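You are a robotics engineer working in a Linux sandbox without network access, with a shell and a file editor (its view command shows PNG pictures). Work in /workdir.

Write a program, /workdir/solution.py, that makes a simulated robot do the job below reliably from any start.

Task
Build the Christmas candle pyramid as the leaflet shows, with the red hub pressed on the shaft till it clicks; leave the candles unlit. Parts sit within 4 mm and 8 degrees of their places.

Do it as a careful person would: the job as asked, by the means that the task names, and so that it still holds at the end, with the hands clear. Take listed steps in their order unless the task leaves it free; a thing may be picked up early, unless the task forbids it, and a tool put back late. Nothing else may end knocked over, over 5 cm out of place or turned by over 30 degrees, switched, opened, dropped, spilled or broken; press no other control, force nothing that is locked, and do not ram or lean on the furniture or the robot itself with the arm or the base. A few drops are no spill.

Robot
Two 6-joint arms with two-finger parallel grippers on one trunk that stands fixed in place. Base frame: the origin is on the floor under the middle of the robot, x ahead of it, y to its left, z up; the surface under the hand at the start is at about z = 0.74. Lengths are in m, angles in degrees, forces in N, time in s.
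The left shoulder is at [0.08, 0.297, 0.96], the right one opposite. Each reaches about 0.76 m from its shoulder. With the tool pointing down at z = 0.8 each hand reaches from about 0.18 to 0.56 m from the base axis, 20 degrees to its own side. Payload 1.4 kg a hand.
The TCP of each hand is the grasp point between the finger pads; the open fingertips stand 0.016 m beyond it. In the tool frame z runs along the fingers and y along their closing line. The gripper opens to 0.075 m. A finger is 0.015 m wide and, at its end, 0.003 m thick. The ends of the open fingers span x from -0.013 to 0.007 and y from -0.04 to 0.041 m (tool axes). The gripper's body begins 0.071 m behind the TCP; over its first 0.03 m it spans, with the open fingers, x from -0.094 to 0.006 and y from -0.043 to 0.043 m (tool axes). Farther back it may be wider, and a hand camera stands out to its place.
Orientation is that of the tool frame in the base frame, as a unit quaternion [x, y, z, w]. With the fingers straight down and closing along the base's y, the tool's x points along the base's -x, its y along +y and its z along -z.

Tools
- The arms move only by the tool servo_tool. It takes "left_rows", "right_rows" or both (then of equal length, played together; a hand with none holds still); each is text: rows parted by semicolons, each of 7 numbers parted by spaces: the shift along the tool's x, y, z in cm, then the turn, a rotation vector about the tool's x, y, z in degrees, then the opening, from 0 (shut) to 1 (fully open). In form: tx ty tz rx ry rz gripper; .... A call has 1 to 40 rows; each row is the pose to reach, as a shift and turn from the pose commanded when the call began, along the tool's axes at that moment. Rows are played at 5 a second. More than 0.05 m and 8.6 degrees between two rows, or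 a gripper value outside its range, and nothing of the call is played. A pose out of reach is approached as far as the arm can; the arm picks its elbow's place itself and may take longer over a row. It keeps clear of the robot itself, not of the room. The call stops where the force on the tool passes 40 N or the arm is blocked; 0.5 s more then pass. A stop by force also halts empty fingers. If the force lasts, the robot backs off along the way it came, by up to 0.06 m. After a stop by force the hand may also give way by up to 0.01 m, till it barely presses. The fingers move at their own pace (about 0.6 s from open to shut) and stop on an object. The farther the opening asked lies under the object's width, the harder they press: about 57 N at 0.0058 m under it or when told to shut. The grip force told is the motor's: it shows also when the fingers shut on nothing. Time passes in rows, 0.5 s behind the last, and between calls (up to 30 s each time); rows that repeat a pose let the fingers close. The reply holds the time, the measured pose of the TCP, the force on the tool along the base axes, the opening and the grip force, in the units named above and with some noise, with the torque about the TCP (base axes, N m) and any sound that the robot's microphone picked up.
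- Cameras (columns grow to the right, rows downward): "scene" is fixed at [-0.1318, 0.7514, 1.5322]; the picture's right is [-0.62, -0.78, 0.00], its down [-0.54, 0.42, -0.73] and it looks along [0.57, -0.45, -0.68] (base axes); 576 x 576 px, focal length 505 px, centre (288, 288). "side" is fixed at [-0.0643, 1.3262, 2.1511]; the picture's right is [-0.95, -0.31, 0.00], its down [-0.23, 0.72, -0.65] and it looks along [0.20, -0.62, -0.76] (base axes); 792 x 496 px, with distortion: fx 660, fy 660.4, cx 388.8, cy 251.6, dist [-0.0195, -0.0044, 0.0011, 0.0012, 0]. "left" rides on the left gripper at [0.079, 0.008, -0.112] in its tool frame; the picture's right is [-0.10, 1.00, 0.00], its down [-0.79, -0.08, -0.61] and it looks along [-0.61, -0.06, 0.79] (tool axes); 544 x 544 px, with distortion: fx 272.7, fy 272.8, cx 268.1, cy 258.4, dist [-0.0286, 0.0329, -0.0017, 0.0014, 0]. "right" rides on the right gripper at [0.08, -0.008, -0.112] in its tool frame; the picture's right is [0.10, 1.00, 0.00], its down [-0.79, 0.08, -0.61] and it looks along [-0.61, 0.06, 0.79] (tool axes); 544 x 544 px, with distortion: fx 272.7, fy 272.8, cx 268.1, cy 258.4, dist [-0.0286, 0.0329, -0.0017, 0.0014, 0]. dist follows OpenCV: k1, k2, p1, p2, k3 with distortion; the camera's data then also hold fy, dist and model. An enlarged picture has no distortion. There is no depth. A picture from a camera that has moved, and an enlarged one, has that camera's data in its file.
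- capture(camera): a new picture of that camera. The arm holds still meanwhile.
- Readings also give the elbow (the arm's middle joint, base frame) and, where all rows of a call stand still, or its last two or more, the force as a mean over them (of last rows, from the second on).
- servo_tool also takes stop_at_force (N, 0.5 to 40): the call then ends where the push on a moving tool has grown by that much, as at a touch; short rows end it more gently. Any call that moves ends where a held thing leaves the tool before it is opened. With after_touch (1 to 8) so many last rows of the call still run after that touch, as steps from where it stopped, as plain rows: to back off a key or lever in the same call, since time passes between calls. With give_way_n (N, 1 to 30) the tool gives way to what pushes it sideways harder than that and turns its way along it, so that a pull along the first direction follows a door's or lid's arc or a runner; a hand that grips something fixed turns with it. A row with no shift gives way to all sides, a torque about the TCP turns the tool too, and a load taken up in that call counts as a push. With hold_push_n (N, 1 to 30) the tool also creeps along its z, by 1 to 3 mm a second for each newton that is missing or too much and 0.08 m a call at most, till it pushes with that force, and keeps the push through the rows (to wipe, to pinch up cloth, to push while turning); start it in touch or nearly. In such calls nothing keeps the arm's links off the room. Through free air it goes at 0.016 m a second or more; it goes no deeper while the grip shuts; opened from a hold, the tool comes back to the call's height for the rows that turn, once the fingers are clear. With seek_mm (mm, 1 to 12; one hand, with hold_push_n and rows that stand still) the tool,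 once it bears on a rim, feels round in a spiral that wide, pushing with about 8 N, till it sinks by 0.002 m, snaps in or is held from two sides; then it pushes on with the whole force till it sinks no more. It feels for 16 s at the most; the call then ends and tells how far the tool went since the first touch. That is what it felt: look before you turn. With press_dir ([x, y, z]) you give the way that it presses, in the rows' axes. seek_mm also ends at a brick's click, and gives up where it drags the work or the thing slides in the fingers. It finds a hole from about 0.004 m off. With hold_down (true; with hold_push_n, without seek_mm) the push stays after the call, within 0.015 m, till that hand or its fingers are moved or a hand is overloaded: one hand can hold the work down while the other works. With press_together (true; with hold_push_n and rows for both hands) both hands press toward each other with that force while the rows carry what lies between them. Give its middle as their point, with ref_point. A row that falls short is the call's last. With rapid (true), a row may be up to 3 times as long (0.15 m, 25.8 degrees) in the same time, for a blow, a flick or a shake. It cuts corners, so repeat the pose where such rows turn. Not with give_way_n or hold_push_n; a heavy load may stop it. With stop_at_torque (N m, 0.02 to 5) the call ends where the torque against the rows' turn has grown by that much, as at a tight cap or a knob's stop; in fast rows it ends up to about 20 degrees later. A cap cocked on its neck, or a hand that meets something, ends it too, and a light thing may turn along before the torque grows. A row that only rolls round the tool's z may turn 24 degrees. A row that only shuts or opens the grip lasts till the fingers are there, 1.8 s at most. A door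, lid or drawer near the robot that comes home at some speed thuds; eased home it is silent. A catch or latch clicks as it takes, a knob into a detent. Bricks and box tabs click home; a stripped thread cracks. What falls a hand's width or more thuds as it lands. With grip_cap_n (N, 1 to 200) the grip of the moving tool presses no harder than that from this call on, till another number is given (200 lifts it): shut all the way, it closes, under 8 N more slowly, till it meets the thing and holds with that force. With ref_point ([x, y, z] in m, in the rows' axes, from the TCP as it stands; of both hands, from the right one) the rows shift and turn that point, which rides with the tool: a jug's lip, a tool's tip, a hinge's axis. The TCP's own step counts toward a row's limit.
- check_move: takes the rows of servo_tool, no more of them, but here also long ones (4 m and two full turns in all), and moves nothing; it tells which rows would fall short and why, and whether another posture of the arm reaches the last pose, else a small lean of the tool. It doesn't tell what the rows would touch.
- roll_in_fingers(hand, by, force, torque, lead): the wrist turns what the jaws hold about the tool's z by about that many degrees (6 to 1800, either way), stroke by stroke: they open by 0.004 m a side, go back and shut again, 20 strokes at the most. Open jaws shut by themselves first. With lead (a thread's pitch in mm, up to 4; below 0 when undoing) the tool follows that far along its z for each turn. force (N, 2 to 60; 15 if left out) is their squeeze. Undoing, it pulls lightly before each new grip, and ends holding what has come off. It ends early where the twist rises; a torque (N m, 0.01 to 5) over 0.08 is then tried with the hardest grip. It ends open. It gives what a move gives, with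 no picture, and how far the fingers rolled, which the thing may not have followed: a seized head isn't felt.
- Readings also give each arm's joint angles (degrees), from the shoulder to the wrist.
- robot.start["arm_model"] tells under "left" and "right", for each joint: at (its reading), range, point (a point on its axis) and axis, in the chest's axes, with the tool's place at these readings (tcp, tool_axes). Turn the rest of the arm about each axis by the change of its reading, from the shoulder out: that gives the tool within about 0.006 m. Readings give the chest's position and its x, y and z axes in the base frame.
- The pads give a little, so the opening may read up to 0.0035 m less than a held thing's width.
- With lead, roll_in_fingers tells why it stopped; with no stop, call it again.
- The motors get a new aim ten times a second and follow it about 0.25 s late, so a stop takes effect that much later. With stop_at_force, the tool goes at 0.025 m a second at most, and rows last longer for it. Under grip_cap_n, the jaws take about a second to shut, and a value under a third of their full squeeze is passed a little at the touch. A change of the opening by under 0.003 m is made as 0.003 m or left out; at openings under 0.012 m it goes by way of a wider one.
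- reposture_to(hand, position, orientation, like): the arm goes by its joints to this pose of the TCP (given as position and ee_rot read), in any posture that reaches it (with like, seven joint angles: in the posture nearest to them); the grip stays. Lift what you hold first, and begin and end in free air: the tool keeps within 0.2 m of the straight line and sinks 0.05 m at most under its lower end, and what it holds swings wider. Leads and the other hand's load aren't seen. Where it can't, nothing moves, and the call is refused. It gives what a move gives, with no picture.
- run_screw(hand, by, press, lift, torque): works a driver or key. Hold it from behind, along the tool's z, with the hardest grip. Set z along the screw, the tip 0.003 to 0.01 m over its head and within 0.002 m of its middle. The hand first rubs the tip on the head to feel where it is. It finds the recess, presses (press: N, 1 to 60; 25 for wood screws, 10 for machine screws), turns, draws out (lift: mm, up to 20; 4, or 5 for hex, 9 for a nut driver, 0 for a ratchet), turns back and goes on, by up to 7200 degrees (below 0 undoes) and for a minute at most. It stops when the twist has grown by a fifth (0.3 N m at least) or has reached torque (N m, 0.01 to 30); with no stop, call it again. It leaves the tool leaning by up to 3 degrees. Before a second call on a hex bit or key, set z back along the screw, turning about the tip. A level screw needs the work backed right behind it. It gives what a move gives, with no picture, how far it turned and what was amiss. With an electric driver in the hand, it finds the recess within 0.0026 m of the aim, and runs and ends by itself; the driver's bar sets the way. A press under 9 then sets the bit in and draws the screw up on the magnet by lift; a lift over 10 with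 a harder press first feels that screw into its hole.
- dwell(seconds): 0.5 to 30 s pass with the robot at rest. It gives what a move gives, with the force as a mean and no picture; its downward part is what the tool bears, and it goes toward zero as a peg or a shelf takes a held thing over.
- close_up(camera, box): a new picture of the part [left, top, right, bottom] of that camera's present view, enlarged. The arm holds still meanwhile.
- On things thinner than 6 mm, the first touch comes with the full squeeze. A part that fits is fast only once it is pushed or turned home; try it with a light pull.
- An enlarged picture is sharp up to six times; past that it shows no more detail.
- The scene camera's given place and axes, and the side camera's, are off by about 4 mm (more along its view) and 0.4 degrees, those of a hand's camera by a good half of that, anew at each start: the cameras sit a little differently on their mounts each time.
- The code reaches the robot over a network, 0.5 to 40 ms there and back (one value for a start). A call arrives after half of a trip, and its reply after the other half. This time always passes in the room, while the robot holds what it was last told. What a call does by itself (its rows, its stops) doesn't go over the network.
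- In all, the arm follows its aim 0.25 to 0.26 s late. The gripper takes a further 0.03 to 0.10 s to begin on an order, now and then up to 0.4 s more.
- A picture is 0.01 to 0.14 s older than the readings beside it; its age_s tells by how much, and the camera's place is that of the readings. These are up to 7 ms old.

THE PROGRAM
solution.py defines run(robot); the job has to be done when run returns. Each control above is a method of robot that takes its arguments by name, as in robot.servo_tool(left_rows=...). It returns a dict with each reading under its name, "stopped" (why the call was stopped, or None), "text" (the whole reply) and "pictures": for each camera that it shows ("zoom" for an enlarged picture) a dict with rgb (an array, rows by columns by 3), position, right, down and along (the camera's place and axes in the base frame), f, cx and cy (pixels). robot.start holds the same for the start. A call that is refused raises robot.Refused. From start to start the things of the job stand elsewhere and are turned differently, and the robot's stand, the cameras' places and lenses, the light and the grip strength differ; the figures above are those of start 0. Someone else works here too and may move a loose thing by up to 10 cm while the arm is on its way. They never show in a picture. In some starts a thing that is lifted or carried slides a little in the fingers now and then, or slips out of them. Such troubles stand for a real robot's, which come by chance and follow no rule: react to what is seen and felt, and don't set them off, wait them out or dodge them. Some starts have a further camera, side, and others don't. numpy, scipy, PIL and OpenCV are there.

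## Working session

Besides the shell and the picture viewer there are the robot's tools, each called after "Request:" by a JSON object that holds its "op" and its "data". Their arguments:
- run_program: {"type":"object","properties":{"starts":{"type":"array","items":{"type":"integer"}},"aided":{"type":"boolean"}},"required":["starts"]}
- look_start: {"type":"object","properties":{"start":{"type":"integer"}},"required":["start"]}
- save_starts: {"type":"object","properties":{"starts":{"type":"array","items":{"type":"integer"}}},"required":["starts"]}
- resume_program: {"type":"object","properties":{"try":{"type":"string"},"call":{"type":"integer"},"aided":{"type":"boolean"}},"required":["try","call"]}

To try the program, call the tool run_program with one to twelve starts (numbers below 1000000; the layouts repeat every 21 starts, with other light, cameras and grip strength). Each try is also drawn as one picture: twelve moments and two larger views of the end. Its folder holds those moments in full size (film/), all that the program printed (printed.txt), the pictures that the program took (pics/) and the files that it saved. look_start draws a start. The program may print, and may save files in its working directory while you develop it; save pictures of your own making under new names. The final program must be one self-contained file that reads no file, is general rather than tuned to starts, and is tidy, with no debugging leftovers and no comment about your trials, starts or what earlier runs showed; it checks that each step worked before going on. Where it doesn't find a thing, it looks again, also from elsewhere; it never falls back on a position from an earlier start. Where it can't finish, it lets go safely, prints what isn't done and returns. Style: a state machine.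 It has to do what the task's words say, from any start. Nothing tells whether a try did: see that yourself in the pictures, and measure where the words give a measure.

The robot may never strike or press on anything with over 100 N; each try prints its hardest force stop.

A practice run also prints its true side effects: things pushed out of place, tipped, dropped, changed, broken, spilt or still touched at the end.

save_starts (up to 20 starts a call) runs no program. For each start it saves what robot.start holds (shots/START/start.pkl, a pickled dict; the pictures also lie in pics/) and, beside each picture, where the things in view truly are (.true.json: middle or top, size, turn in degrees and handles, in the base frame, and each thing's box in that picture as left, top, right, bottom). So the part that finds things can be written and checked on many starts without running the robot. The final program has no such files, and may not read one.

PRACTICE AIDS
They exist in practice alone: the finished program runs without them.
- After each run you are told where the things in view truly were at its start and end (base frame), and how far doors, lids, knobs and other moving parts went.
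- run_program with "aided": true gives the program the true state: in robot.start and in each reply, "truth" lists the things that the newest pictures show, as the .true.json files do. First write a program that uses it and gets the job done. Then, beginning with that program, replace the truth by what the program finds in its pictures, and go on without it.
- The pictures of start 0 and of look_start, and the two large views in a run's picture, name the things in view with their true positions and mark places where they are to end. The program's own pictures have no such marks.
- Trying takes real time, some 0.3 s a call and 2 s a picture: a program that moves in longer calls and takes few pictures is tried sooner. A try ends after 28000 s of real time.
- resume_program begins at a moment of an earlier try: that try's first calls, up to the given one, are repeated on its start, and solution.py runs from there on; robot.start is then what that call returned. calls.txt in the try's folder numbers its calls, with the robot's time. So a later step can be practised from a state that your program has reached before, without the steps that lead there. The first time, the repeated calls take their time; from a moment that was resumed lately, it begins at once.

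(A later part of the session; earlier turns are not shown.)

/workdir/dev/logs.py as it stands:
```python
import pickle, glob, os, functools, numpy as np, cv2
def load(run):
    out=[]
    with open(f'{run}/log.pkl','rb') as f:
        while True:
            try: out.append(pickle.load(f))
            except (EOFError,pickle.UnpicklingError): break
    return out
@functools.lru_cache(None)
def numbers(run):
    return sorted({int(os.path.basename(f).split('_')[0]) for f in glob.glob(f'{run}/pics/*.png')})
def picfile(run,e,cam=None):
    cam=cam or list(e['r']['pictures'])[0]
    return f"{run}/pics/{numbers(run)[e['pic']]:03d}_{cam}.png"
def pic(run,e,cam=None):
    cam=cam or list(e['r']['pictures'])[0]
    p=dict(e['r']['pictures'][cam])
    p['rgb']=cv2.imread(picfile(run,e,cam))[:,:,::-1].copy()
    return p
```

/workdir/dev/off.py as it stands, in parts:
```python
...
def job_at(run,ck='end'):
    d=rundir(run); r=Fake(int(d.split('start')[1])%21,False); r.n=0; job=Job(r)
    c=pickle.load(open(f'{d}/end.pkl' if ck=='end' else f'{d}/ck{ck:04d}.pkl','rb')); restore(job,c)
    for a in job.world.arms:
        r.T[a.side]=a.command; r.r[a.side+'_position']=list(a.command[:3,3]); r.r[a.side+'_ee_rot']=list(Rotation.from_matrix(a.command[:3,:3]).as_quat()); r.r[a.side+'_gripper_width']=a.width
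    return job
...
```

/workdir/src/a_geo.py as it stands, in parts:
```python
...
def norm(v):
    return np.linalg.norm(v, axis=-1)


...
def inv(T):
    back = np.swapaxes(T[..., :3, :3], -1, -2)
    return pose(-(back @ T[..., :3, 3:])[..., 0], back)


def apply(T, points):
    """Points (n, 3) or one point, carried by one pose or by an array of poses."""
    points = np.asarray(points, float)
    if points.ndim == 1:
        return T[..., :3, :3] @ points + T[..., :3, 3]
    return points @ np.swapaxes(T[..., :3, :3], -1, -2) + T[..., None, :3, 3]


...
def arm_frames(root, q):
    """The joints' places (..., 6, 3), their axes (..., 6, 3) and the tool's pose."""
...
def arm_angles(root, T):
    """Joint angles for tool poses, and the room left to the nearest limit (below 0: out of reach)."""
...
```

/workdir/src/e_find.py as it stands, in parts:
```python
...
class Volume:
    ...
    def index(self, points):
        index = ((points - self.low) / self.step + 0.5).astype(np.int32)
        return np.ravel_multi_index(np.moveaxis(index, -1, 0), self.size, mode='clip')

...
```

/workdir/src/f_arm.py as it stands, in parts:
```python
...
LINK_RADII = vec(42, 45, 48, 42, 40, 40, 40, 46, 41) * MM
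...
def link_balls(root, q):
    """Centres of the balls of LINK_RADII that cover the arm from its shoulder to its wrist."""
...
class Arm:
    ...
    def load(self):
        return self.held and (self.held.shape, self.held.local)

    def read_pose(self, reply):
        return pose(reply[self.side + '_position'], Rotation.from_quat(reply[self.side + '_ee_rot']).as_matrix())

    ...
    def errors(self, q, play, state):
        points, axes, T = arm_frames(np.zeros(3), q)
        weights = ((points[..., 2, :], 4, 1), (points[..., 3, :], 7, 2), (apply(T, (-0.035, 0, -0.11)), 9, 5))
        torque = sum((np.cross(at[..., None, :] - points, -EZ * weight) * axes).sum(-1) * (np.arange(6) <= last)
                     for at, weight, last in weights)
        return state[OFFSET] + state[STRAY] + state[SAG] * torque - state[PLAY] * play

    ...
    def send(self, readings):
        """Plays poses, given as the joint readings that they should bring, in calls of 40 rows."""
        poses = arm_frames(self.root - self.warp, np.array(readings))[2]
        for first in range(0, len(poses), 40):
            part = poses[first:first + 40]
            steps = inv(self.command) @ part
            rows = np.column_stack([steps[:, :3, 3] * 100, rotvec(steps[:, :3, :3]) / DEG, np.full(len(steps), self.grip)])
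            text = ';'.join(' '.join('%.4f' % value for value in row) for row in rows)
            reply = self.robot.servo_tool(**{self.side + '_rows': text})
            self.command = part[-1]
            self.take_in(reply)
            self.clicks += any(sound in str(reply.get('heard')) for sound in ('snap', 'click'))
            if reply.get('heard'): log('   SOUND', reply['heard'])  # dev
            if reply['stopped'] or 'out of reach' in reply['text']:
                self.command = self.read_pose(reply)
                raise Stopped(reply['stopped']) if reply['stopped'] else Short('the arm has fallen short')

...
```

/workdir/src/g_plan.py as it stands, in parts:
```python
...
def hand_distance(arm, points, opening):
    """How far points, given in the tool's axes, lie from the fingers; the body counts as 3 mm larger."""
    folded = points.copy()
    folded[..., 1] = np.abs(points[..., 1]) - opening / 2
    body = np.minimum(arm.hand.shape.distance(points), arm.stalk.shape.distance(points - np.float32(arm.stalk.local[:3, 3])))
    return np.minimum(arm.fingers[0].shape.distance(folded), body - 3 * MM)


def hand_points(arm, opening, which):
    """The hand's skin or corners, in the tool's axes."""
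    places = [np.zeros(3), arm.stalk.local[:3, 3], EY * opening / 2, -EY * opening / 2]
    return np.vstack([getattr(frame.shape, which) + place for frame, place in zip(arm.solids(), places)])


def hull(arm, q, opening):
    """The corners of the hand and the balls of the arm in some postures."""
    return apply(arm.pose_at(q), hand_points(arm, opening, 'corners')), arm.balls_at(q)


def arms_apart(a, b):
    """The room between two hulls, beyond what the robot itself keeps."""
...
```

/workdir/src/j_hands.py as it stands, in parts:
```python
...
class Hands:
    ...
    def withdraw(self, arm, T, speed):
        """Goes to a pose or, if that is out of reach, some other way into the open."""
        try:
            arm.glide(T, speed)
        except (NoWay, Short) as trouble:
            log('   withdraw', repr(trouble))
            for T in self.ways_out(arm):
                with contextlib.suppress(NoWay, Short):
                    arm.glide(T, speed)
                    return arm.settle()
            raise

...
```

```bash
cd /workdir && cat dev/calls.py; cat dev/rec.py; cat dev/hook.py; cat dev/off.py; ls runs/034_start50 | head -30
```

```text
# calls.py RUN a b : the calls' rows and replies
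from base import *
import glob
d=sorted(glob.glob(f'/workdir/runs/{sys.argv[1]}'))[0]; a,b=int(sys.argv[2]),int(sys.argv[3])
np.set_printoptions(precision=1,suppress=True,linewidth=170)
for e in load(d):
    if e['name']!='note' and a<=e['n']<=b:
        r=e['r']; s=next((k[:-5] for k in e['kw'] if k.endswith('_rows')),None)
        if s: print(e['n'],s,len(e['kw'][s+'_rows'].split(';')),'rows t',r['time_s'],'pos',np.array(r[s+'_position'])*1000,'F',np.array(r[s+'_contact_force']),'w',r[s+'_gripper_width'],r['stopped'] or '',{k:v for k,v in e['kw'].items() if not k.endswith('_rows')} or '')
        else: print(e['n'],e['name'],'pic',e['pic'])
        if len(sys.argv)>4 and s: print(r['text'])
import pickle as _pk
class Rec:
    """dev: wraps the robot, logs every call"""
    def __init__(s,robot):
        s._r=robot; s.start=robot.start; s.Refused=robot.Refused; s.n=0; s.k=0
        s._f=open('log.pkl','wb'); s._put('start',{},robot.start,0)
    def _put(s,name,kw,r,dt):
        o={k:v for k,v in r.items() if k!='pictures'}
        o['pictures']={c:{k:v for k,v in p.items() if k!='rgb'} for c,p in r['pictures'].items()}
        if r['pictures'] and name!='start': s.k+=1
        _pk.dump(dict(name=name,kw=kw,r=o,pic=s.k,n=s.n,dt=dt),s._f); s._f.flush()
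    def note(s,tag,**kw):
        _pk.dump(dict(name='note',tag=tag,kw=kw,n=s.n,pic=s.k),s._f); s._f.flush()
    def __getattr__(s,name):
        def f(**kw):
            t=time.time(); r=getattr(s._r,name)(**kw); s.n+=1
            s._put(name,kw,r,time.time()-t); return r
        return f
# ---- dev hooks
import pickle as _pk
_n=[0]
def _state(w):
    ps=w.parts
    return dict(things=[(t.kind.name if t.known else '?',t.T,ps.index(t.parent) if t.parent in ps else ([a.hand for a in w.arms].index(t.parent)-2 if t.parent else None)) for t in ps],
                arms=[dict(T=a.hand.T,cam=a.camera.local,width=a.width,stand=a.stand,state=a.state,cmd=a.aim(),read=a.reading,force=a.force,gain=a.gain) for a in w.arms])
def overlay(view,frames,solids=None,scale=1,fit=None,size=None):
    if size: scale=size/view.rgb.shape[1]
    im=cv2.resize(view.rgb,None,fx=scale,fy=scale,interpolation=cv2.INTER_CUBIC if scale>=1 else cv2.INTER_AREA)
    for o,sup in zip(fit.outlines,np.split(getattr(fit,'marks',np.zeros(0)),np.cumsum([len(o) for o in fit.outlines])[:-1])):
        if o.view is view:
            px=view.distorted(view.pixels(o.points())[0])*scale
            for p,s in zip(px,sup): cv2.circle(im,tuple(np.int32((p-.5)*16)),10,(0,255,0) if s>.25 else (255,0,255),-1,cv2.LINE_AA,4)
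    return im
_match=World.match
def _match2(self,arms,views,loose,reaches):
    before=_state(self); dbt=[a.doubt() for a in arms]; h0=[a.hand.T for a in arms]; l0={t:t.local for t in loose}; cov={self.parts.index(t):t.covariance+c for t,c in loose.items()}
    f=_match(self,arms,views,loose,reaches); _n[0]+=1
    old=[fr.local for fr in f.free]
    for fr,l in zip(f.free,f.poses): fr.local=l
    u=np.r_[[MM]*3,[DEG]*3]; fm=lambda g:' '.join('%5.1f'%v for v in g/u)
    log('     look %d%s tray %.2f/%d'%(_n[0],' WIDE'*(reaches[0]==20),*f.support(self.tray)),' '.join('| %s %s m%.0f'%(a.side[0],fm(gap(h,a.hand.T)),gap(h,a.hand.T)@np.linalg.solve(d,gap(h,a.hand.T))) for a,h,d in zip(arms,h0,dbt)))
    for t in loose: log('       %-9s %.2f/%-3d %s | sd %s'%(t.kind.name,*f.support(t),fm(gap(l0[t],t.local)),fm(np.sqrt(np.diag(f.spread(t))))))
    arms[0].robot.note('fit',id=_n[0],sides=[a.side for a in arms],pics=[(v.pic,v.side) for v in views],before=before,after=_state(self),loose=cov,reaches=reaches,doubt=dbt)
    cv2.imwrite('look%03d.jpg'%_n[0],np.hstack([overlay(v,None,fit=f) for v in views])[:,:,::-1],[1,80])
    for fr,l in zip(f.free,old): fr.local=l
    return f
World.match=_match2
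_snap=Arm.snap
def _snap2(self,*a):
    v=_snap(self,*a); v.pic=self.robot.k; v.side=self.side; return v
Arm.snap=_snap2
_logf=open('dev.txt','w')
def log(*a):
    print(*a,file=_logf); _logf.flush()
np.set_printoptions(precision=2,suppress=True,linewidth=190)
_ARM='warp droop anchor state covariance command reading play mount lens grip gain due width'.split()
def checkpoint(job):
    w=job.world; ps=w.parts; S=[s for st in job.steps for s in st.seats]; fr=ps+[a.hand for a in w.arms]
    return dict(parts=[dict(local=t.local,covariance=t.covariance,known=t.known,facing=t.facing,failures=t.failures,parent=fr.index(t.parent) if t.parent else None,seat=S.index(t.seat) if t.seat else None) for t in ps],
        arms=[dict({k:({q:v for q,v in a.lens.items() if q!='rgb'} if k=='lens' else getattr(a,k,None)) for k in _ARM},cam=a.camera.local,held=ps.index(a.held) if a.held else None) for a in w.arms],
        job={k:v for k,v in vars(job).items() if isinstance(v,(bool,int,float,np.ndarray,np.bool_,collections.Counter))},n=job.robot.n)
def restore(job,c,reply=None):
    w=job.world; ps=w.parts; S=[s for st in job.steps for s in st.seats]; fr=ps+[a.hand for a in w.arms]
    for t,d in zip(ps,c['parts']):
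        vars(t).update(d); t.parent=None if d['parent'] is None else fr[d['parent']]; t.seat=None if d['seat'] is None else S[d['seat']]
    for a,d in zip(w.arms,c['arms']):
        for k in _ARM: setattr(a,k,d.get(k,getattr(a,k,None)))
        a.lens=dict(a.lens,rgb=np.zeros((544,544,3),np.uint8)); a.camera.local=d['cam']; a.stalk.local=pose(d['cam'][:3,3]); a.held=None if d['held'] is None else ps[d['held']]
        a.moved_to(a.reading)
        for finger,sign in zip(a.fingers,(1,-1)): finger.local=pose((0,sign*a.width/2,0))
    vars(job).update(c['job'])
_choose=Job.choose
def choose(self):
    _pk.dump(checkpoint(self),open('ck%04d.pkl'%self.robot.n,'wb'))
    st=next((s for s in self.steps if self.free_seats(s)),None)
    if st and st.name==STOP_AT: return None
    return _choose(self)
Job.choose=choose
STOP_AT=None; RESUME=None
def run(robot):
    robot=Rec(robot)
    if RESUME:
        import base64; c=_pk.loads(base64.b64decode(RESUME)); robot.start=dict(robot.start,pictures=c['pictures']); robot.n=c['n']
    job=Job(robot)
    if RESUME: restore(job,c)
    try: job.run(job.choose if RESUME else None)
    finally: _pk.dump(checkpoint(job),open('end.pkl','wb'))
    print('seated',sum(t.seat is not None for t in job.world.parts),'troubles',job.troubles,'calls',robot.n)
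# offline harness: restore a checkpoint on a stand-in robot, replay the logged looks
from base import *
import glob,pickle
from fake import Fake
_h=open('/workdir/dev/hook.py').read(); exec(_h[_h.index('_ARM='):_h.index('_choose=')])
def log(*a): print(*a)
import base as _b; _b.log=log
def rundir(run): return sorted(glob.glob(f'/workdir/runs/{run}') or glob.glob(f'/workdir/runs/{run}*'))[0]
_kinds={}; _prep=Kind.prepare
def _prep2(self,arm):
    if self.name not in _kinds: _prep(self,arm); _kinds[self.name]=self.grasps,self.widths,self.costs,self.square
    self.grasps,self.widths,self.costs,self.square=_kinds[self.name]
Kind.prepare=_prep2
make_kinds=functools.cache(make_kinds); tray_shape=functools.cache(tray_shape); palm_shape=functools.cache(palm_shape); finger_shape=functools.cache(finger_shape); camera_shape=functools.cache(camera_shape)
def job_at(run,ck='end'):
    d=rundir(run); r=Fake(int(d.split('start')[1])%21,False); r.n=0; job=Job(r)
    c=pickle.load(open(f'{d}/end.pkl' if ck=='end' else f'{d}/ck{ck:04d}.pkl','rb')); restore(job,c)
    for a in job.world.arms:
        r.T[a.side]=a.command; r.r[a.side+'_position']=list(a.command[:3,3]); r.r[a.side+'_ee_rot']=list(Rotation.from_matrix(a.command[:3,:3]).as_quat()); r.r[a.side+'_gripper_width']=a.width
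    return job
def set_state(w,st):
    fr=w.parts+[None]*0
    for a,d in zip(w.arms,st['arms']):
        a.hand.local=d['T']; a.camera.local=d['cam']; a.stalk.local=pose(d['cam'][:3,3]); a.width=d['width']; a.gain=d['gain']; a.held=None
        for f,s in zip(a.fingers,(1,-1)): f.local=pose((0,s*a.width/2,0))
    for t,(n,T,p) in zip(w.parts,st['things']):
        t.known=n!='?'; t.parent=None; t.local=T
    for t,(n,T,p) in zip(w.parts,st['things']):
        if p is not None:
            Frame.attach(t,w.parts[p] if p>=0 else w.arms[p+2].hand)
            if p<0: w.arms[p+2].held=t
def notes(run):
    d=rundir(run); L=load(d); P={}
    for e in L:
        if e['name']!='note' and e['r']['pictures'] and e['name']!='start': P[e['pic']]=e
    return {e['kw']['id']:dict(e['kw'],n=e['n'],get=lambda e=e:[(pic(d,P[k]),s) for k,s in e['kw']['pics']]) for e in L if e['name']=='note' and e['tag']=='fit'}
def views_of(w,n,when='after'):
    set_state(w,n[when]); arm={a.side:a for a in w.arms}
    return [View(p,arm[s].camera,arm[s].gain) for p,s in n['get']()]
def kept(w,N,ids):
    return [v.keep(w.hands()) for i in ids for v in views_of(w,N[i])]
calls.txt
ck0043.pkl
ck0081.pkl
ck0121.pkl
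ck0158.pkl
ck0197.pkl
ck0235.pkl
ck0277.pkl
ck0317.pkl
ck0356.pkl
ck0429.pkl
ck0449.pkl
dev.txt
end.pkl
film
film.png
log.pkl
look001.jpg
look002.jpg
look003.jpg
look004.jpg
look005.jpg
look006.jpg
look007.jpg
look008.jpg
look009.jpg
look010.jpg
look011.jpg
look012.jpg
look013.jpg
```

```bash
cd /workdir/dev && cat base.py | head -30; cat > reach_list.py <<'EOF'
from base import *
import glob,re
for d in sorted(glob.glob('/workdir/runs/03[1-9]_*')):
    last=None
    for e in load(d):
        if e['name']=='servo_tool' and 'out of reach' in e['r']['text']:
            t=[l for l in e['r']['text'].split('\n') if 'out of reach' in l][0]
            print(d.split('/')[-1],e['n'],t[:5],t[t.index('('):][:130])
EOF
python3 reach_list.py | awk '{k=$1; if(c[k]++<5) print}'
```

```text
import sys,os; sys.path.insert(0,'/workdir/dev')
for _f in sorted(os.listdir('/workdir/src')):
    if _f.endswith('.py'): exec(compile(open('/workdir/src/'+_f).read(),_f,'exec'))
from logs import *
np.set_printoptions(precision=2,suppress=True,linewidth=190)
def save(f,im): cv2.imwrite(f,np.ascontiguousarray(im[:,:,::-1]))
def read_pose(r,h): return pose(r[h+'_position'],Rotation.from_quat(r[h+'_ee_rot']).as_matrix())
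def overlay(view,frames,solids=None,scale=1,fit=None,size=None):
    if size: scale=size/view.rgb.shape[1]
    im=cv2.resize(view.rgb,None,fx=scale,fy=scale,interpolation=cv2.INTER_CUBIC if scale>=1 else cv2.INTER_AREA)
    if fit:
        for o,sup in zip(fit.outlines,np.split(getattr(fit,'marks',np.zeros(0)),np.cumsum([len(o) for o in fit.outlines])[:-1])):
            if o.view is view:
                px=view.distorted(view.pixels(o.points())[0])*scale
                for p,s in zip(px,sup): cv2.circle(im,tuple(np.int32((p-.5)*16)),10,(0,255,0) if s>.25 else (255,0,255),-1,cv2.LINE_AA,4)
    elif frames:
        o=Outline(view,frames,solids or frames,spacing=4/scale,most=2000)
        for p in view.distorted(o.pixel)*scale: cv2.circle(im,tuple(np.int32((p-.5)*16)),8,(0,255,255),-1,cv2.LINE_AA,4)
    return im
def grid(ims,cols):
    h=max(i.shape[0] for i in ims); w=max(i.shape[1] for i in ims)
    out=np.zeros((h*((len(ims)+cols-1)//cols),w*cols,3),np.uint8)
    for k,i in enumerate(ims): out[h*(k//cols):h*(k//cols)+i.shape[0],w*(k%cols):w*(k%cols)+i.shape[1]]=i
    return out
031_start12 756 right (row 8: the arm would meet the other arm; short by 0.021 m and 1.0 degrees)
031_start12 758 left  (row 5: the arm would meet the other arm; short by 0.009 m and 2.0 degrees)
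031_start12 763 right (row 3: the arm would meet the other arm; short by 0.017 m and 4.0 degrees)
031_start12 768 left  (row 3: joint 4 at its end (1 is at the shoulder); short by 0.008 m and 4.0 degrees)
031_start12 771 left  (row 2: joint 4 at its end (1 is at the shoulder); short by 0.015 m and 7.0 degrees)
031_start19 1262 left  (row 15: joint 4 at its end (1 is at the shoulder); short by 0.006 m and 1.0 degrees)
033_start1 2010 left  (row 11: the arm would meet the robot's body; short by 0.005 m and 2.0 degrees)
033_start12 1011 right (row 5: the arm would meet the other arm; short by 0.003 m and 0.0 degrees)
033_start12 1013 right (row 1: the arm would meet the other arm; short by 0.006 m and 0.0 degrees)
033_start12 1015 right (row 1: the arm would meet the other arm; short by 0.006 m and 0.0 degrees)
033_start12 1017 right (row 1: the arm would meet the other arm; short by 0.005 m and 0.0 degrees)
033_start12 1019 right (row 1: the arm would meet the other arm; short by 0.006 m and 0.0 degrees)
033_start2 98 left  (row 12: the arm would meet the robot's body; short by 0.009 m and 3.0 degrees)
033_start2 142 left  (row 6: the arm would meet the robot's body; short by 0.027 m and 4.0 degrees)
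033_start7 1525 left  (row 3: the arm would meet the other arm; short by 0.006 m and 0.0 degrees)
034_start43 831 left  (row 4: the arm would meet the other arm; short by 0.005 m and 1.0 degrees)
034_start47 691 left  (row 2: the arm would meet the other arm; short by 0.005 m and 0.0 degrees)
034_start47 695 left  (row 5: the arm would meet the other arm; short by 0.005 m and 0.0 degrees)
034_start47 696 left  (row 1: the arm would meet the other arm; short by 0.004 m and 0.0 degrees)
034_start48 1700 left  (row 2: joint 4 at its end (1 is at the shoulder); short by 0.005 m and 4.0 degrees)
034_start50 463 right (row 33: the arm would meet the other arm; short by 0.027 m and 2.0 degrees)
034_start50 467 right (row 1: the arm would meet the other arm; short by 0.013 m and 7.0 degrees)
034_start50 471 right (row 1: the arm would meet the other arm; short by 0.014 m and 7.0 degrees)
034_start50 475 right (row 1: the arm would meet the other arm; short by 0.013 m and 7.0 degrees)
034_start50 480 right (row 1: the arm would meet the other arm; short by 0.014 m and 7.0 degrees)
034_start60 547 right (row 27: the arm would meet the robot's body; short by 0.004 m and 0.0 degrees)
```

```bash
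cd /workdir && cat src/a_geo.py src/c_parts.py
```

```text
import collections
import contextlib
import functools
import itertools
import math
import operator
import time

import cv2
import numpy as np
import scipy.fft
from scipy.spatial.transform import Rotation

cv2.setNumThreads(1)

# ---------------------------------------------------------------------------------------------
# Geometry. Poses are 4x4 matrices, lengths are in metres, angles in radians.
# ---------------------------------------------------------------------------------------------

MM = 0.001
DEG = math.pi / 180
EX, EY, EZ = np.eye(3)


def vec(*values):
    return np.array(values, float)


def norm(v):
    return np.linalg.norm(v, axis=-1)


def unit(v):
    return v / np.maximum(norm(v), 1e-12)[..., None]


def wrap(angle, period=2 * math.pi):
    return (angle + period / 2) % period - period / 2


def rot(rotvec):
    return cv2.Rodrigues(np.asarray(rotvec, float))[0]


def rotvec(matrix):
    return Rotation.from_matrix(matrix).as_rotvec()


def rot_about(axis, angle):
    """Rotation matrices about the x, y or z axis (0, 1, 2), for any array of angles."""
    angle = np.asarray(angle, float)
    i, j = (axis + 1) % 3, (axis + 2) % 3
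    out = np.zeros(angle.shape + (3, 3))
    out[..., axis, axis] = 1
    out[..., i, i] = out[..., j, j] = np.cos(angle)
    out[..., j, i] = np.sin(angle)
    out[..., i, j] = -np.sin(angle)
    return out


def rx(angle):
    return rot_about(0, angle)


def ry(angle):
    return rot_about(1, angle)


def rz(angle):
    return rot_about(2, angle)


def rot_between(a, b):
    """The shortest rotation that takes the unit vector a to the unit vector b."""
    axis = np.cross(a, b)
    if norm(axis) < 1e-9 and a @ b < 0:
        axis = np.cross(a, EX if abs(a[0]) < 0.9 else EY) * 1e-9
    return rot(unit(axis) * math.atan2(norm(axis), a @ b))


def pose(position=(0, 0, 0), rotation=None):
    position = np.asarray(position, float)
    rotation = np.eye(3) if rotation is None else rotation
    out = np.zeros(np.broadcast_shapes(position.shape[:-1], rotation.shape[:-2]) + (4, 4))
    out[..., :3, :3] = rotation
    out[..., :3, 3] = position
    out[..., 3, 3] = 1
    return out


def inv(T):
    back = np.swapaxes(T[..., :3, :3], -1, -2)
    return pose(-(back @ T[..., :3, 3:])[..., 0], back)


def apply(T, points):
    """Points (n, 3) or one point, carried by one pose or by an array of poses."""
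    points = np.asarray(points, float)
    if points.ndim == 1:
        return T[..., :3, :3] @ points + T[..., :3, 3]
    return points @ np.swapaxes(T[..., :3, :3], -1, -2) + T[..., None, :3, 3]


def shifted(T, shift):
    return pose(shift) @ T


def turned(T, rotation, centre):
    return pose(centre - rotation @ centre, rotation) @ T


def nudged(T, step):
    """The pose shifted by step[:3] and turned about its own origin by step[3:], in the outer axes."""
    return pose(T[:3, 3] + step[:3], rot(step[3:]) @ T[:3, :3])


def gap(A, B):
    """The step that takes pose A to pose B."""
    return np.concatenate([B[:3, 3] - A[:3, 3], rotvec(B[:3, :3] @ A[:3, :3].T)])


def yaw_of(T):
    return math.atan2(T[1, 0] - T[0, 1], T[0, 0] + T[1, 1])


def polar(radius, angle, z=0.0):
    return vec(radius * math.cos(angle), radius * math.sin(angle), z)


# ---------------------------------------------------------------------------------------------
# Arm kinematics. The six angles are swing, shoulder, elbow, wrist pitch, wrist yaw and roll,
# all zero with the upper arm upright, the forearm ahead and the fingers pointing down.
# ---------------------------------------------------------------------------------------------

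SHOULDER_AHEAD = 0.02
UPPER_ARM = 0.264
FOREARM = vec(0.245, 0, 0.06)
WRIST_DROP = 0.074
WRIST_TO_TCP = vec(0.044, 0, 0.1663)
FINGERS_DOWN = np.diag([-1.0, 1.0, -1.0])
JOINT_LOW = vec(-148, -88, -88, -178, -88, -118) * DEG
JOINT_HIGH = vec(148, 118, 85, -2, 88, 118) * DEG


def arm_frames(root, q):
    """The joints' places (..., 6, 3), their axes (..., 6, 3) and the tool's pose."""
    q = np.asarray(q, float)
    swing = rz(q[..., 0])
    upper = swing @ ry(q[..., 1])
    fore = upper @ ry(q[..., 2])
    pitch = fore @ ry(q[..., 3])
    yaw = pitch @ rx(q[..., 4])
    tool = yaw @ rz(q[..., 5]) @ FINGERS_DOWN
    shoulder = root + swing[..., 0] * SHOULDER_AHEAD
    elbow = shoulder + upper[..., 2] * UPPER_ARM
    knuckle = elbow + fore @ FOREARM
    wrist = knuckle - pitch[..., 2] * WRIST_DROP
    points = np.stack([root + 0 * wrist, shoulder, elbow, knuckle, wrist, wrist], -2)
    axes = np.stack([swing[..., 2]] + [swing[..., 1]] * 3 + [pitch[..., 0], yaw[..., 2]], -2)
    return points, axes, pose(wrist + tool @ WRIST_TO_TCP, tool)


def arm_angles(root, T):
    """Joint angles for tool poses, and the room left to the nearest limit (below 0: out of reach)."""
    wrist = T[..., :3, 3] - T[..., :3, :3] @ WRIST_TO_TCP - root
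    swing = np.arctan2(wrist[..., 1], wrist[..., 0])
    M = rz(-swing) @ T[..., :3, :3] @ FINGERS_DOWN
    pitch = np.arctan2(M[..., 0, 2], M[..., 2, 2])
    yaw = -np.arcsin(np.clip(M[..., 1, 2], -1, 1))
    roll = np.arctan2(M[..., 1, 0], M[..., 1, 1])
    ahead = norm(wrist[..., :2]) - SHOULDER_AHEAD + WRIST_DROP * np.sin(pitch)
    up = wrist[..., 2] + WRIST_DROP * np.cos(pitch)
    fore = norm(FOREARM)
    cosine = (ahead ** 2 + up ** 2 - UPPER_ARM ** 2 - fore ** 2) / (2 * UPPER_ARM * fore)
    bend = np.arccos(np.clip(cosine, -1, 1))
    shoulder = np.arctan2(ahead, up) - np.arctan2(fore * np.sin(bend), UPPER_ARM + fore * np.cos(bend))
    elbow = bend - math.atan2(FOREARM[0], FOREARM[2])
    q = np.stack([swing, shoulder, elbow, wrap(pitch - shoulder - elbow + math.pi / 2) - math.pi / 2,
                  yaw, roll], -1)
    room = np.minimum(q - JOINT_LOW, JOINT_HIGH - q).min(-1)
    return q, np.minimum(room, (0.97 - cosine) * 2)


def tool_axes(heading, lean, spin=0.0):
    """Fingers down with the camera behind, leaned toward the heading and spun about their own axis."""
    return rz(heading) @ ry(-np.asarray(lean)) @ rz(spin) @ FINGERS_DOWN


# ---------------------------------------------------------------------------------------------
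# The kit. The world frame is the tray's: origin on its top, x away from the robot, y to the left.
# ---------------------------------------------------------------------------------------------

TABLE_EDGE = -265 * MM


def tray_shape():
    """The board with its racks for pillars, candles, figures and paddles."""
    s = Shape(2.5, 4.5).box(-212, 129.6, -380, 380, -9, 0, TRAY, foot=False)
    s.box(-102, -74, -290, -124, 0, 12, TRAY).box(-176, -148, -215, -39, 0, 12, TRAY).box(-178, -146, -16, 128, 0, 10, TRAY)
    for y in (0, 56, 112):
        s.disc((-162, y), 3.5, 10, HOLE, TRAY)
    for x in (-140.1, -4.1):
        s.box(x - 12.9, x + 12.7, 153, 337, 0, 20, TRAY).box(x + 44.2, x + 49.8, 153, 337, 0, 19.8, TRAY)
        for y in (170, 245, 320):
            s.mark(rectangle(x - 6.1, x + 6.1, y - 3.9, y + 3.9), 20, HOLE, TRAY)
    return s.done()


def base_shape():
    s = Shape(1.5, 5).prism(ring(102.7 / math.cos(math.pi / 8), 8, math.pi / 8), 0, 18, TEAK)
    for centre in ring(73.5, 4, math.pi / 4):
        s.disc(centre, 4.6, 18, HOLE, TEAK)
    for centre in ring(85, 4):
        s.disc(centre, 7.4, 18, HOLE, BRASS).disc(centre, 15, 18, BRASS, TEAK)
    return s.disc((0, 0), 4.2, 18, HOLE, BRASS).disc((0, 0), 8, 18, BRASS, TEAK).done(4)


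def cross_shape():
    s = Shape()
    for k in range(2):
        s.prism(rectangle(-85.2, 85.2, -10.7, 10.7, 5.5), 0, 9, TEAK, pose(rotation=rz((k + 0.5) * math.pi / 2)))
    for centre in ring(73.5, 4, math.pi / 4):
        s.disc(centre, 5, 9, HOLE, TEAK)
    s.lathe([(17, 0), (17, 9), (13.7, 11.5), (13.7, 22.5), (12.2, 24)], TEAK)
    return s.disc((0, 0), 4.9, 24, HOLE, TEAK).done(4)


def turntable_shape():
    s = Shape().lathe([(55.9, 13.9), (55.9, 23.05)], WHITE, creases=(1,))
    s.lathe([(2.5, 0), (3.7, 2), (3.7, 13.9)], PINE)
    s.lathe([(4, 23.05), (4, 163), (3, 164), (2.5, 164), (2.5, 177.6), (1.3, 180)], PINE)
    for centre in ring(35, 3, math.pi):
        s.disc(centre, 3.4, 23.05, HOLE, WHITE)
    return s.done(3)


def hub_shape():
    s = Shape().lathe([(27, 0), (28.9, 2), (28.9, 20)], RED, creases=(2,))
    s.lathe([(7, 20), (5, 24), (8, 31), (6.2, 36.6), (4.2, 38)], RED)
    for k in range(6):
        s.mark(rectangle(13.2, 24.8, -3.7, 3.7) @ rz(k * math.pi / 3)[:2, :2].T, 20, HOLE, RED)
    return s.done(6)


def pillar_shape():
    half = [(8, 10), (8, 24.3), (5.6, 28.5), (7.6, 33.3), (5.6, 38.5), (7.5, 48.5)]
    return Shape().lathe([(2.6, 0), (4, 1.8), (4, 10)] + half + [(r, 136 - z) for r, z in half[::-1]]
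                         + [(4, 126), (4, 135), (2.5, 137)], PINE).done()


def candle_shape():
    return Shape().lathe([(5.8, 0), (7, 1.5), (7, 66), (1.3, 74)], RED).done()


def tree_shape():
    s = Shape().lathe([(1.8, 0), (3, 1.2), (3, 7), (9, 7), (9, 10), (4.5, 10), (4.5, 15)], PINE)
    return s.lathe([(15, 15), (15, 23.6), (10.5, 28), (12, 28), (12, 36.7), (7.7, 41), (9, 41), (9, 49.7), (5, 54),
                    (6, 54), (0.7, 67)], GREEN).done()


def snowman_shape():
    """It faces along x."""
    s = Shape().lathe([(1.8, 0), (3, 1.2), (3, 7)], PINE)
    s.lathe([(8.6, 7), (11.9, 10.8), (13.7, 15), (14, 19.2), (13.2, 23.5), (11, 27.7), (8.6, 30.2)], WHITE)
    s.lathe([(9.2, 30.2), (9.2, 32.6)], RED).lathe([(8, 32.6), (9.5, 35.4), (10, 38.4), (9.4, 41.7), (7.6, 45)], WHITE)
    for radius, angle, z in ((14.6, 0, 19), (13.5, 0, 24.5), (10, 21, 42), (10, -21, 42)):
        s.spot(polar(radius, angle * DEG, z), HOLE)
    for radius in (11, 12, 13, 14):
        s.spot(vec(radius, 0, 38.5), ORANGE)
    return s.lathe([(11, 45), (11, 47.4), (7, 47.4), (7, 59)], BLACK).done()


def paddle_shape():
    """Origin at the middle of the tenon's end; x along the stem, z up."""
    along = pose((0, 0, 0), vec((0, 0, 1), (1, 0, 0), (0, 1, 0)))
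    s = Shape().prism(rectangle(-5, 5, 13, 23.7, 0.7), -5.1, 56.7, PINE, along, sharp=False)
    s.box(-5.1, 5.1, -3.1, 3.1, 0, 13, PINE, sharp=False)
    half = vec((52.3, 9), (96, 21.8), (99.5, 21.4), (102.4, 19.4), (106.8, 12.8), (110.7, 4.7))
    s.prism(np.vstack([half * (1, -1), half[::-1]]), -1, 1, PINE, pose((0, 0, 18.3), rx(30.5 * DEG)), sharp=False)
    return s.done()


def finger_shape(side):
    """The finger on the tool's +y or -y side, measured from its pad."""
    s = Shape(1.5)
    cuts = [with_z(rectangle(back, 6, *sorted((side * inner, side * outer))), z) for z, back, inner, outer in
            ((14.5, -6.4, 0, 2.7), (-12, -30, 0.9, 7.1), (-50, -64, 2.7, 23.2), (-63.5, -97, 2.7, 24.5))]
    for upper, lower in zip(cuts, cuts[1:]):
        s.loft(lower, upper, BLACK, sharp=False, foot=False, lid=upper is cuts[0])
    s.box(-97, 7, *sorted((side * -8, side * 25)), -72, -63.5)
    return s.done()


def palm_shape():
    """The gripper's body and motor."""
    s = Shape(grain=7).box(-95, 7, -44, 44, -92, -64).box(-95, -70, -16, 16, -112, -92)
    return s.prism(ring(30, 12, 0, (-44, 0)), -196, -92).done()


def camera_shape():
    """The hand camera on its stalk, in the tool's axes but from the lens."""
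    s = Shape().box(-98, 0, -6, 6, -18, -6)
    return s.box(-12, 12, -14, 14, -26, -3, frame=pose(rotation=ry(-38 * DEG))).done()
```

```bash
cd /workdir/dev && cat > meet.py <<'EOF'
from off import *
import re
for d in sorted(glob.glob('/workdir/runs/03[1-9]_*')):
    L=load(d); job=None; seen=0
    for k,e in enumerate(L):
        if e['name']=='servo_tool' and 'other arm' in e['r']['text']:
            if job is None: job=job_at(d.split('/')[-1])
            seen+=1
            if seen>3: continue
            w=job.world; r=e['r']; H=[];HT=[]
            for a in w.arms:
                q=arm_angles(a.root,read_pose(r,a.side))[0]; T=arm_frames(a.root,q)[2]
                wd=r[a.side+'_gripper_width']
                H.append((apply(T,hand_points(a,wd,'corners')),link_balls(a.root,q),T,wd,q))
                qt=q+a.errors(q,np.zeros(6),a.state); HT.append(hull(a,qt,wd))
            def btw(p,b): return norm(p[:,None]-b)-LINK_RADII
            bb=(btw(H[0][1],H[1][1])-LINK_RADII[:,None]); lr=btw(H[0][0],H[1][1]); rl=btw(H[1][0],H[0][1])
            hh=hand_distance(w.arms[0],apply(inv(H[0][2])@H[1][2],hand_points(w.arms[1],H[1][3],'skin')),H[0][3]).min()
            def desc(m,a,h): 
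                i,j=np.unravel_index(m.argmin(),m.shape); return '%5.1f p%s b%d'%(m.min()*1000,np.round(hand_points(a,h[3],'corners')[i]*1000),j)
            print(d.split('/')[-1],e['n'],'bb %.0f'%(bb.min()*1000),np.array(np.unravel_index(bb.argmin(),bb.shape)),'L',desc(lr,w.arms[0],H[0]),'R',desc(rl,w.arms[1],H[1]),'hh %.0f'%(hh*1000),'| read %.0f true %.0f'%(arms_apart(H[0][:2],H[1][:2])*1000,arms_apart(*HT)*1000))
EOF
OMP_NUM_THREADS=1 python3 meet.py
```

```text
031_start12 756 bb 83 [2 8] L 282.2 p[  85.   21. -140.] b8 R  -7.1 p[ 103.    6. -124.] b1 hh 17 | read -27 true -19
031_start12 758 bb 31 [4 8] L 147.3 p[ -29.   26. -196.] b8 R  10.6 p[-95.  44. -64.] b6 hh 17 | read -9 true -12
031_start12 763 bb 9 [2 8] L 184.3 p[ -29.   26. -196.] b8 R  23.6 p[  84.    6. -139.] b0 hh 17 | read -6 true -10
033_start12 1011 bb 68 [7 1] L 108.5 p[ 104.   -7. -125.] b7 R  18.1 p[ 103.  -22. -124.] b6 hh 6 | read -2 true -4
033_start12 1013 bb 68 [7 1] L 108.5 p[ 104.   -7. -125.] b7 R  18.2 p[ 103.  -22. -124.] b6 hh 6 | read -2 true -4
033_start12 1015 bb 68 [7 1] L 108.5 p[ 104.   -7. -125.] b7 R  18.4 p[ 103.  -22. -124.] b6 hh 6 | read -2 true -3
033_start7 1525 bb 90 [7 8] L 115.5 p[ -59.   26. -196.] b8 R  -1.2 p[ -6. -15.  14.] b8 hh 17 | read -21 true -8
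034_start43 831 bb 1 [7 8] L  53.5 p[ -59.  -26. -196.] b8 R  14.7 p[-95. -44. -92.] b7 hh 7 | read -14 true -13
034_start47 691 bb 46 [7 8] L  85.0 p[ -59.   26. -196.] b8 R  11.6 p[-97.  39. -64.] b7 hh 4 | read -8 true 7
034_start47 695 bb 44 [7 8] L  74.0 p[ -70.   15. -196.] b8 R  11.7 p[-97. -39. -64.] b8 hh 2 | read -8 true 14
034_start47 696 bb 44 [7 8] L  74.1 p[ -70.   15. -196.] b8 R  11.7 p[-97. -39. -64.] b8 hh 3 | read -8 true 14
034_start50 463 bb 30 [3 8] L 157.9 p[ -29.   26. -196.] b8 R  70.0 p[-97.  44. -64.] b6 hh 17 | read 15 true 21
034_start50 467 bb 30 [3 8] L 158.0 p[ -29.   26. -196.] b8 R  69.9 p[-97.  44. -64.] b6 hh 17 | read 15 true 21
034_start50 471 bb 30 [3 8] L 158.0 p[ -29.   26. -196.] b8 R  69.7 p[-97.  44. -64.] b6 hh 17 | read 15 true 21
```

```bash
cd /workdir && awk '/== survey call 1[12][0-9][0-9]/{p=1} p' runs/034_start53/dev.txt | grep -v "^     " | cut -c1-150 | head -60; grep -n "^== " runs/034_start53/dev.txt | sed -n '95,140p' | awk '{printf "%s %s; ", $2,$4}'
```

```text
== survey call 1157 cpu 162
   confirm base 0.87/1132 [ 0.28 -0.03 -0.09  0.01 -0.01  0.  ]
   confirm candle 0.85/162 [ 0.25 -0.24 -1.18  0.01  0.    0.06]
   confirm candle 0.84/61 [ 0.85  0.29  0.29 -0.01  0.   -0.13]
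   confirm candle 0.85/78 [ 0.14  0.28 -0.99 -0.    0.    0.07]
   confirm candle 0.89/133 [ 0.3   0.14 -0.91 -0.01 -0.   -0.11]
   confirm pillar 0.77/150 [ 0.1   0.19  0.25 -0.01  0.02 -0.05]
   confirm pillar 0.68/119 [ 0.13 -0.59  0.3   0.01  0.   -0.01]
   confirm pillar 0.73/245 [ 0.63 -0.8   0.01  0.03  0.06  0.02]
   confirm pillar 0.80/279 [ 0.28  0.16 -0.35 -0.    0.04  0.04]
   confirm cross 0.84/535 [ 0.7  -0.1  -0.47 -0.    0.03  0.11]
   rotor 0.67 0.22135532851140846
   confirm turntable 0.89/467 [-0.13 -0.1   0.41  0.   -0.01 -0.04]
   confirm tree 0.74/215 [-4.59 -1.93  0.   -0.   -0.    0.07]
   examined tree True [ 3.77  1.4   0.37  0.69 -0.41 -0.  ]
   confirm tree 0.70/193 [ 3.98 -2.34 -0.32 -0.01  0.01  0.05]
   examined tree True [-4.09  2.79  0.78 -0.28 -0.04  0.  ]
   confirm hub 0.75/99 [ 0.32 -0.29 -0.78  0.   -0.02 -1.24]
   confirm snowman 0.46/285 [ 1.    4.41 -0.74  0.    0.   -0.03]
   facing 16.8 0.5 yaw 172
   examined snowman True [-0.32 -0.69 -0.04 -0.06 -0.92 -0.71]
   confirm paddle 0.75/84 [ 0.54  2.45  1.35 -4.2   2.94  0.3 ]
   confirm paddle 0.92/245 [-0.42 -1.34 -0.1  -0.18  1.12  6.93]
   confirm paddle 0.64/169 [ 2.31 -1.7  -0.04  2.43  1.3   6.72]
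   confirm paddle 0.56/83 [-0.96  0.38  2.75 -4.05  2.83  3.54]
   twin [5.08 3.86]
   examined paddle True [ 1.13  0.43 -2.73  0.48 -5.42 -5.81]
   confirm paddle 0.78/177 [-1.97 -1.3   1.27 -2.64 -2.92  4.53]
   confirm paddle 0.79/75 [-0.14  0.1   2.01  1.45  1.9   4.64]
== choose call 1207 cpu 170
== plan call 1207 cpu 170
   route tree 0.0 [] turn 0 3.6s
!! trouble NoWay('no grip brings the tree to its place') 
== recover call 1207 cpu 172
== survey call 1208 cpu 172
   confirm base 0.87/1074 [ 0.44 -0.71 -0.28  0.   -0.03 -0.12]
   confirm tree 0.68/189 [-0.25  0.21  0.65  0.01  0.   -0.13]
   confirm tree 0.72/174 [ 0.44  0.79  0.38  0.    0.   -0.02]
   confirm candle 0.84/145 [-0.4   0.4   0.73  0.01  0.    0.12]
   confirm candle 0.80/101 [-0.3   0.37  0.49  0.    0.01 -0.02]
   confirm candle 0.86/95 [-0.24 -0.03  0.11 -0.03 -0.    0.08]
   confirm candle 0.91/123 [-0.23  0.3   0.15 -0.    0.   -0.05]
   confirm pillar 0.83/121 [ 0.33 -0.05 -0.43 -0.02  0.01 -0.05]
   confirm pillar 0.69/155 [-0.46  0.4   0.11  0.02  0.01 -0.01]
   confirm pillar 0.80/316 [-0.37  0.34 -0.01  0.04  0.04  0.1 ]
   confirm pillar 0.79/249 [-0.23  0.1  -0.11 -0.01  0.   -0.02]
   confirm cross 0.82/516 [-0.17  0.18  0.02 -0.02  0.03 -0.05]
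   rotor 0.66 -1.786395495680329
   confirm turntable 0.86/399 [-0.08 -0.1  -0.26  0.02 -0.02  0.21]
   confirm hub 0.71/134 [ 0.82  0.18  1.   -0.01 -0.01  2.16]
   confirm snowman 0.48/346 [-0.11  0.21 -0.12  0.01 -0.01 -0.22]
   facing 20.9 0.3 yaw 172
   examined snowman True [-0.44 -0.67 -0.01 -0.28 -1.   -0.64]
   confirm paddle 0.84/114 [-1.85  0.09 -0.7   2.29 -2.16  2.48]
   confirm paddle 0.82/171 [-0.51  0.29  0.13 -1.27  0.39 -2.6 ]
   confirm paddle 0.92/356 [-0.79  0.85 -0.05 -2.17 -1.38 -1.56]
   confirm paddle 0.70/84 [ 1.05  1.04 -0.81  2.12 -2.05 -0.15]
   confirm paddle 0.81/160 [ 1.77  0.9  -1.65  1.97  0.97  4.78]
   confirm paddle 0.85/242 [ 1.62  0.55 -1.71 -0.56  0.68 -0.41]
== choose call 1249 cpu 181
plan 699; put 699; verify 724; choose 724; plan 724; take 724; plan 736; put 736; verify 761; choose 761; plan 761; take 761; plan 774; put 774; verify 799; choose 799; press 799; choose 816; plan 816; take 816; plan 827; put 827; verify 852; choose 852; plan 852; take 852; plan 865; put 865; verify 912; choose 912; plan 912; take 912; plan 924; put 924; verify 949; choose 949; plan 949; take 949; plan 967; put 967; verify 992; choose 992; plan 992; steer 992; choose 1007; plan 1007; 
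```

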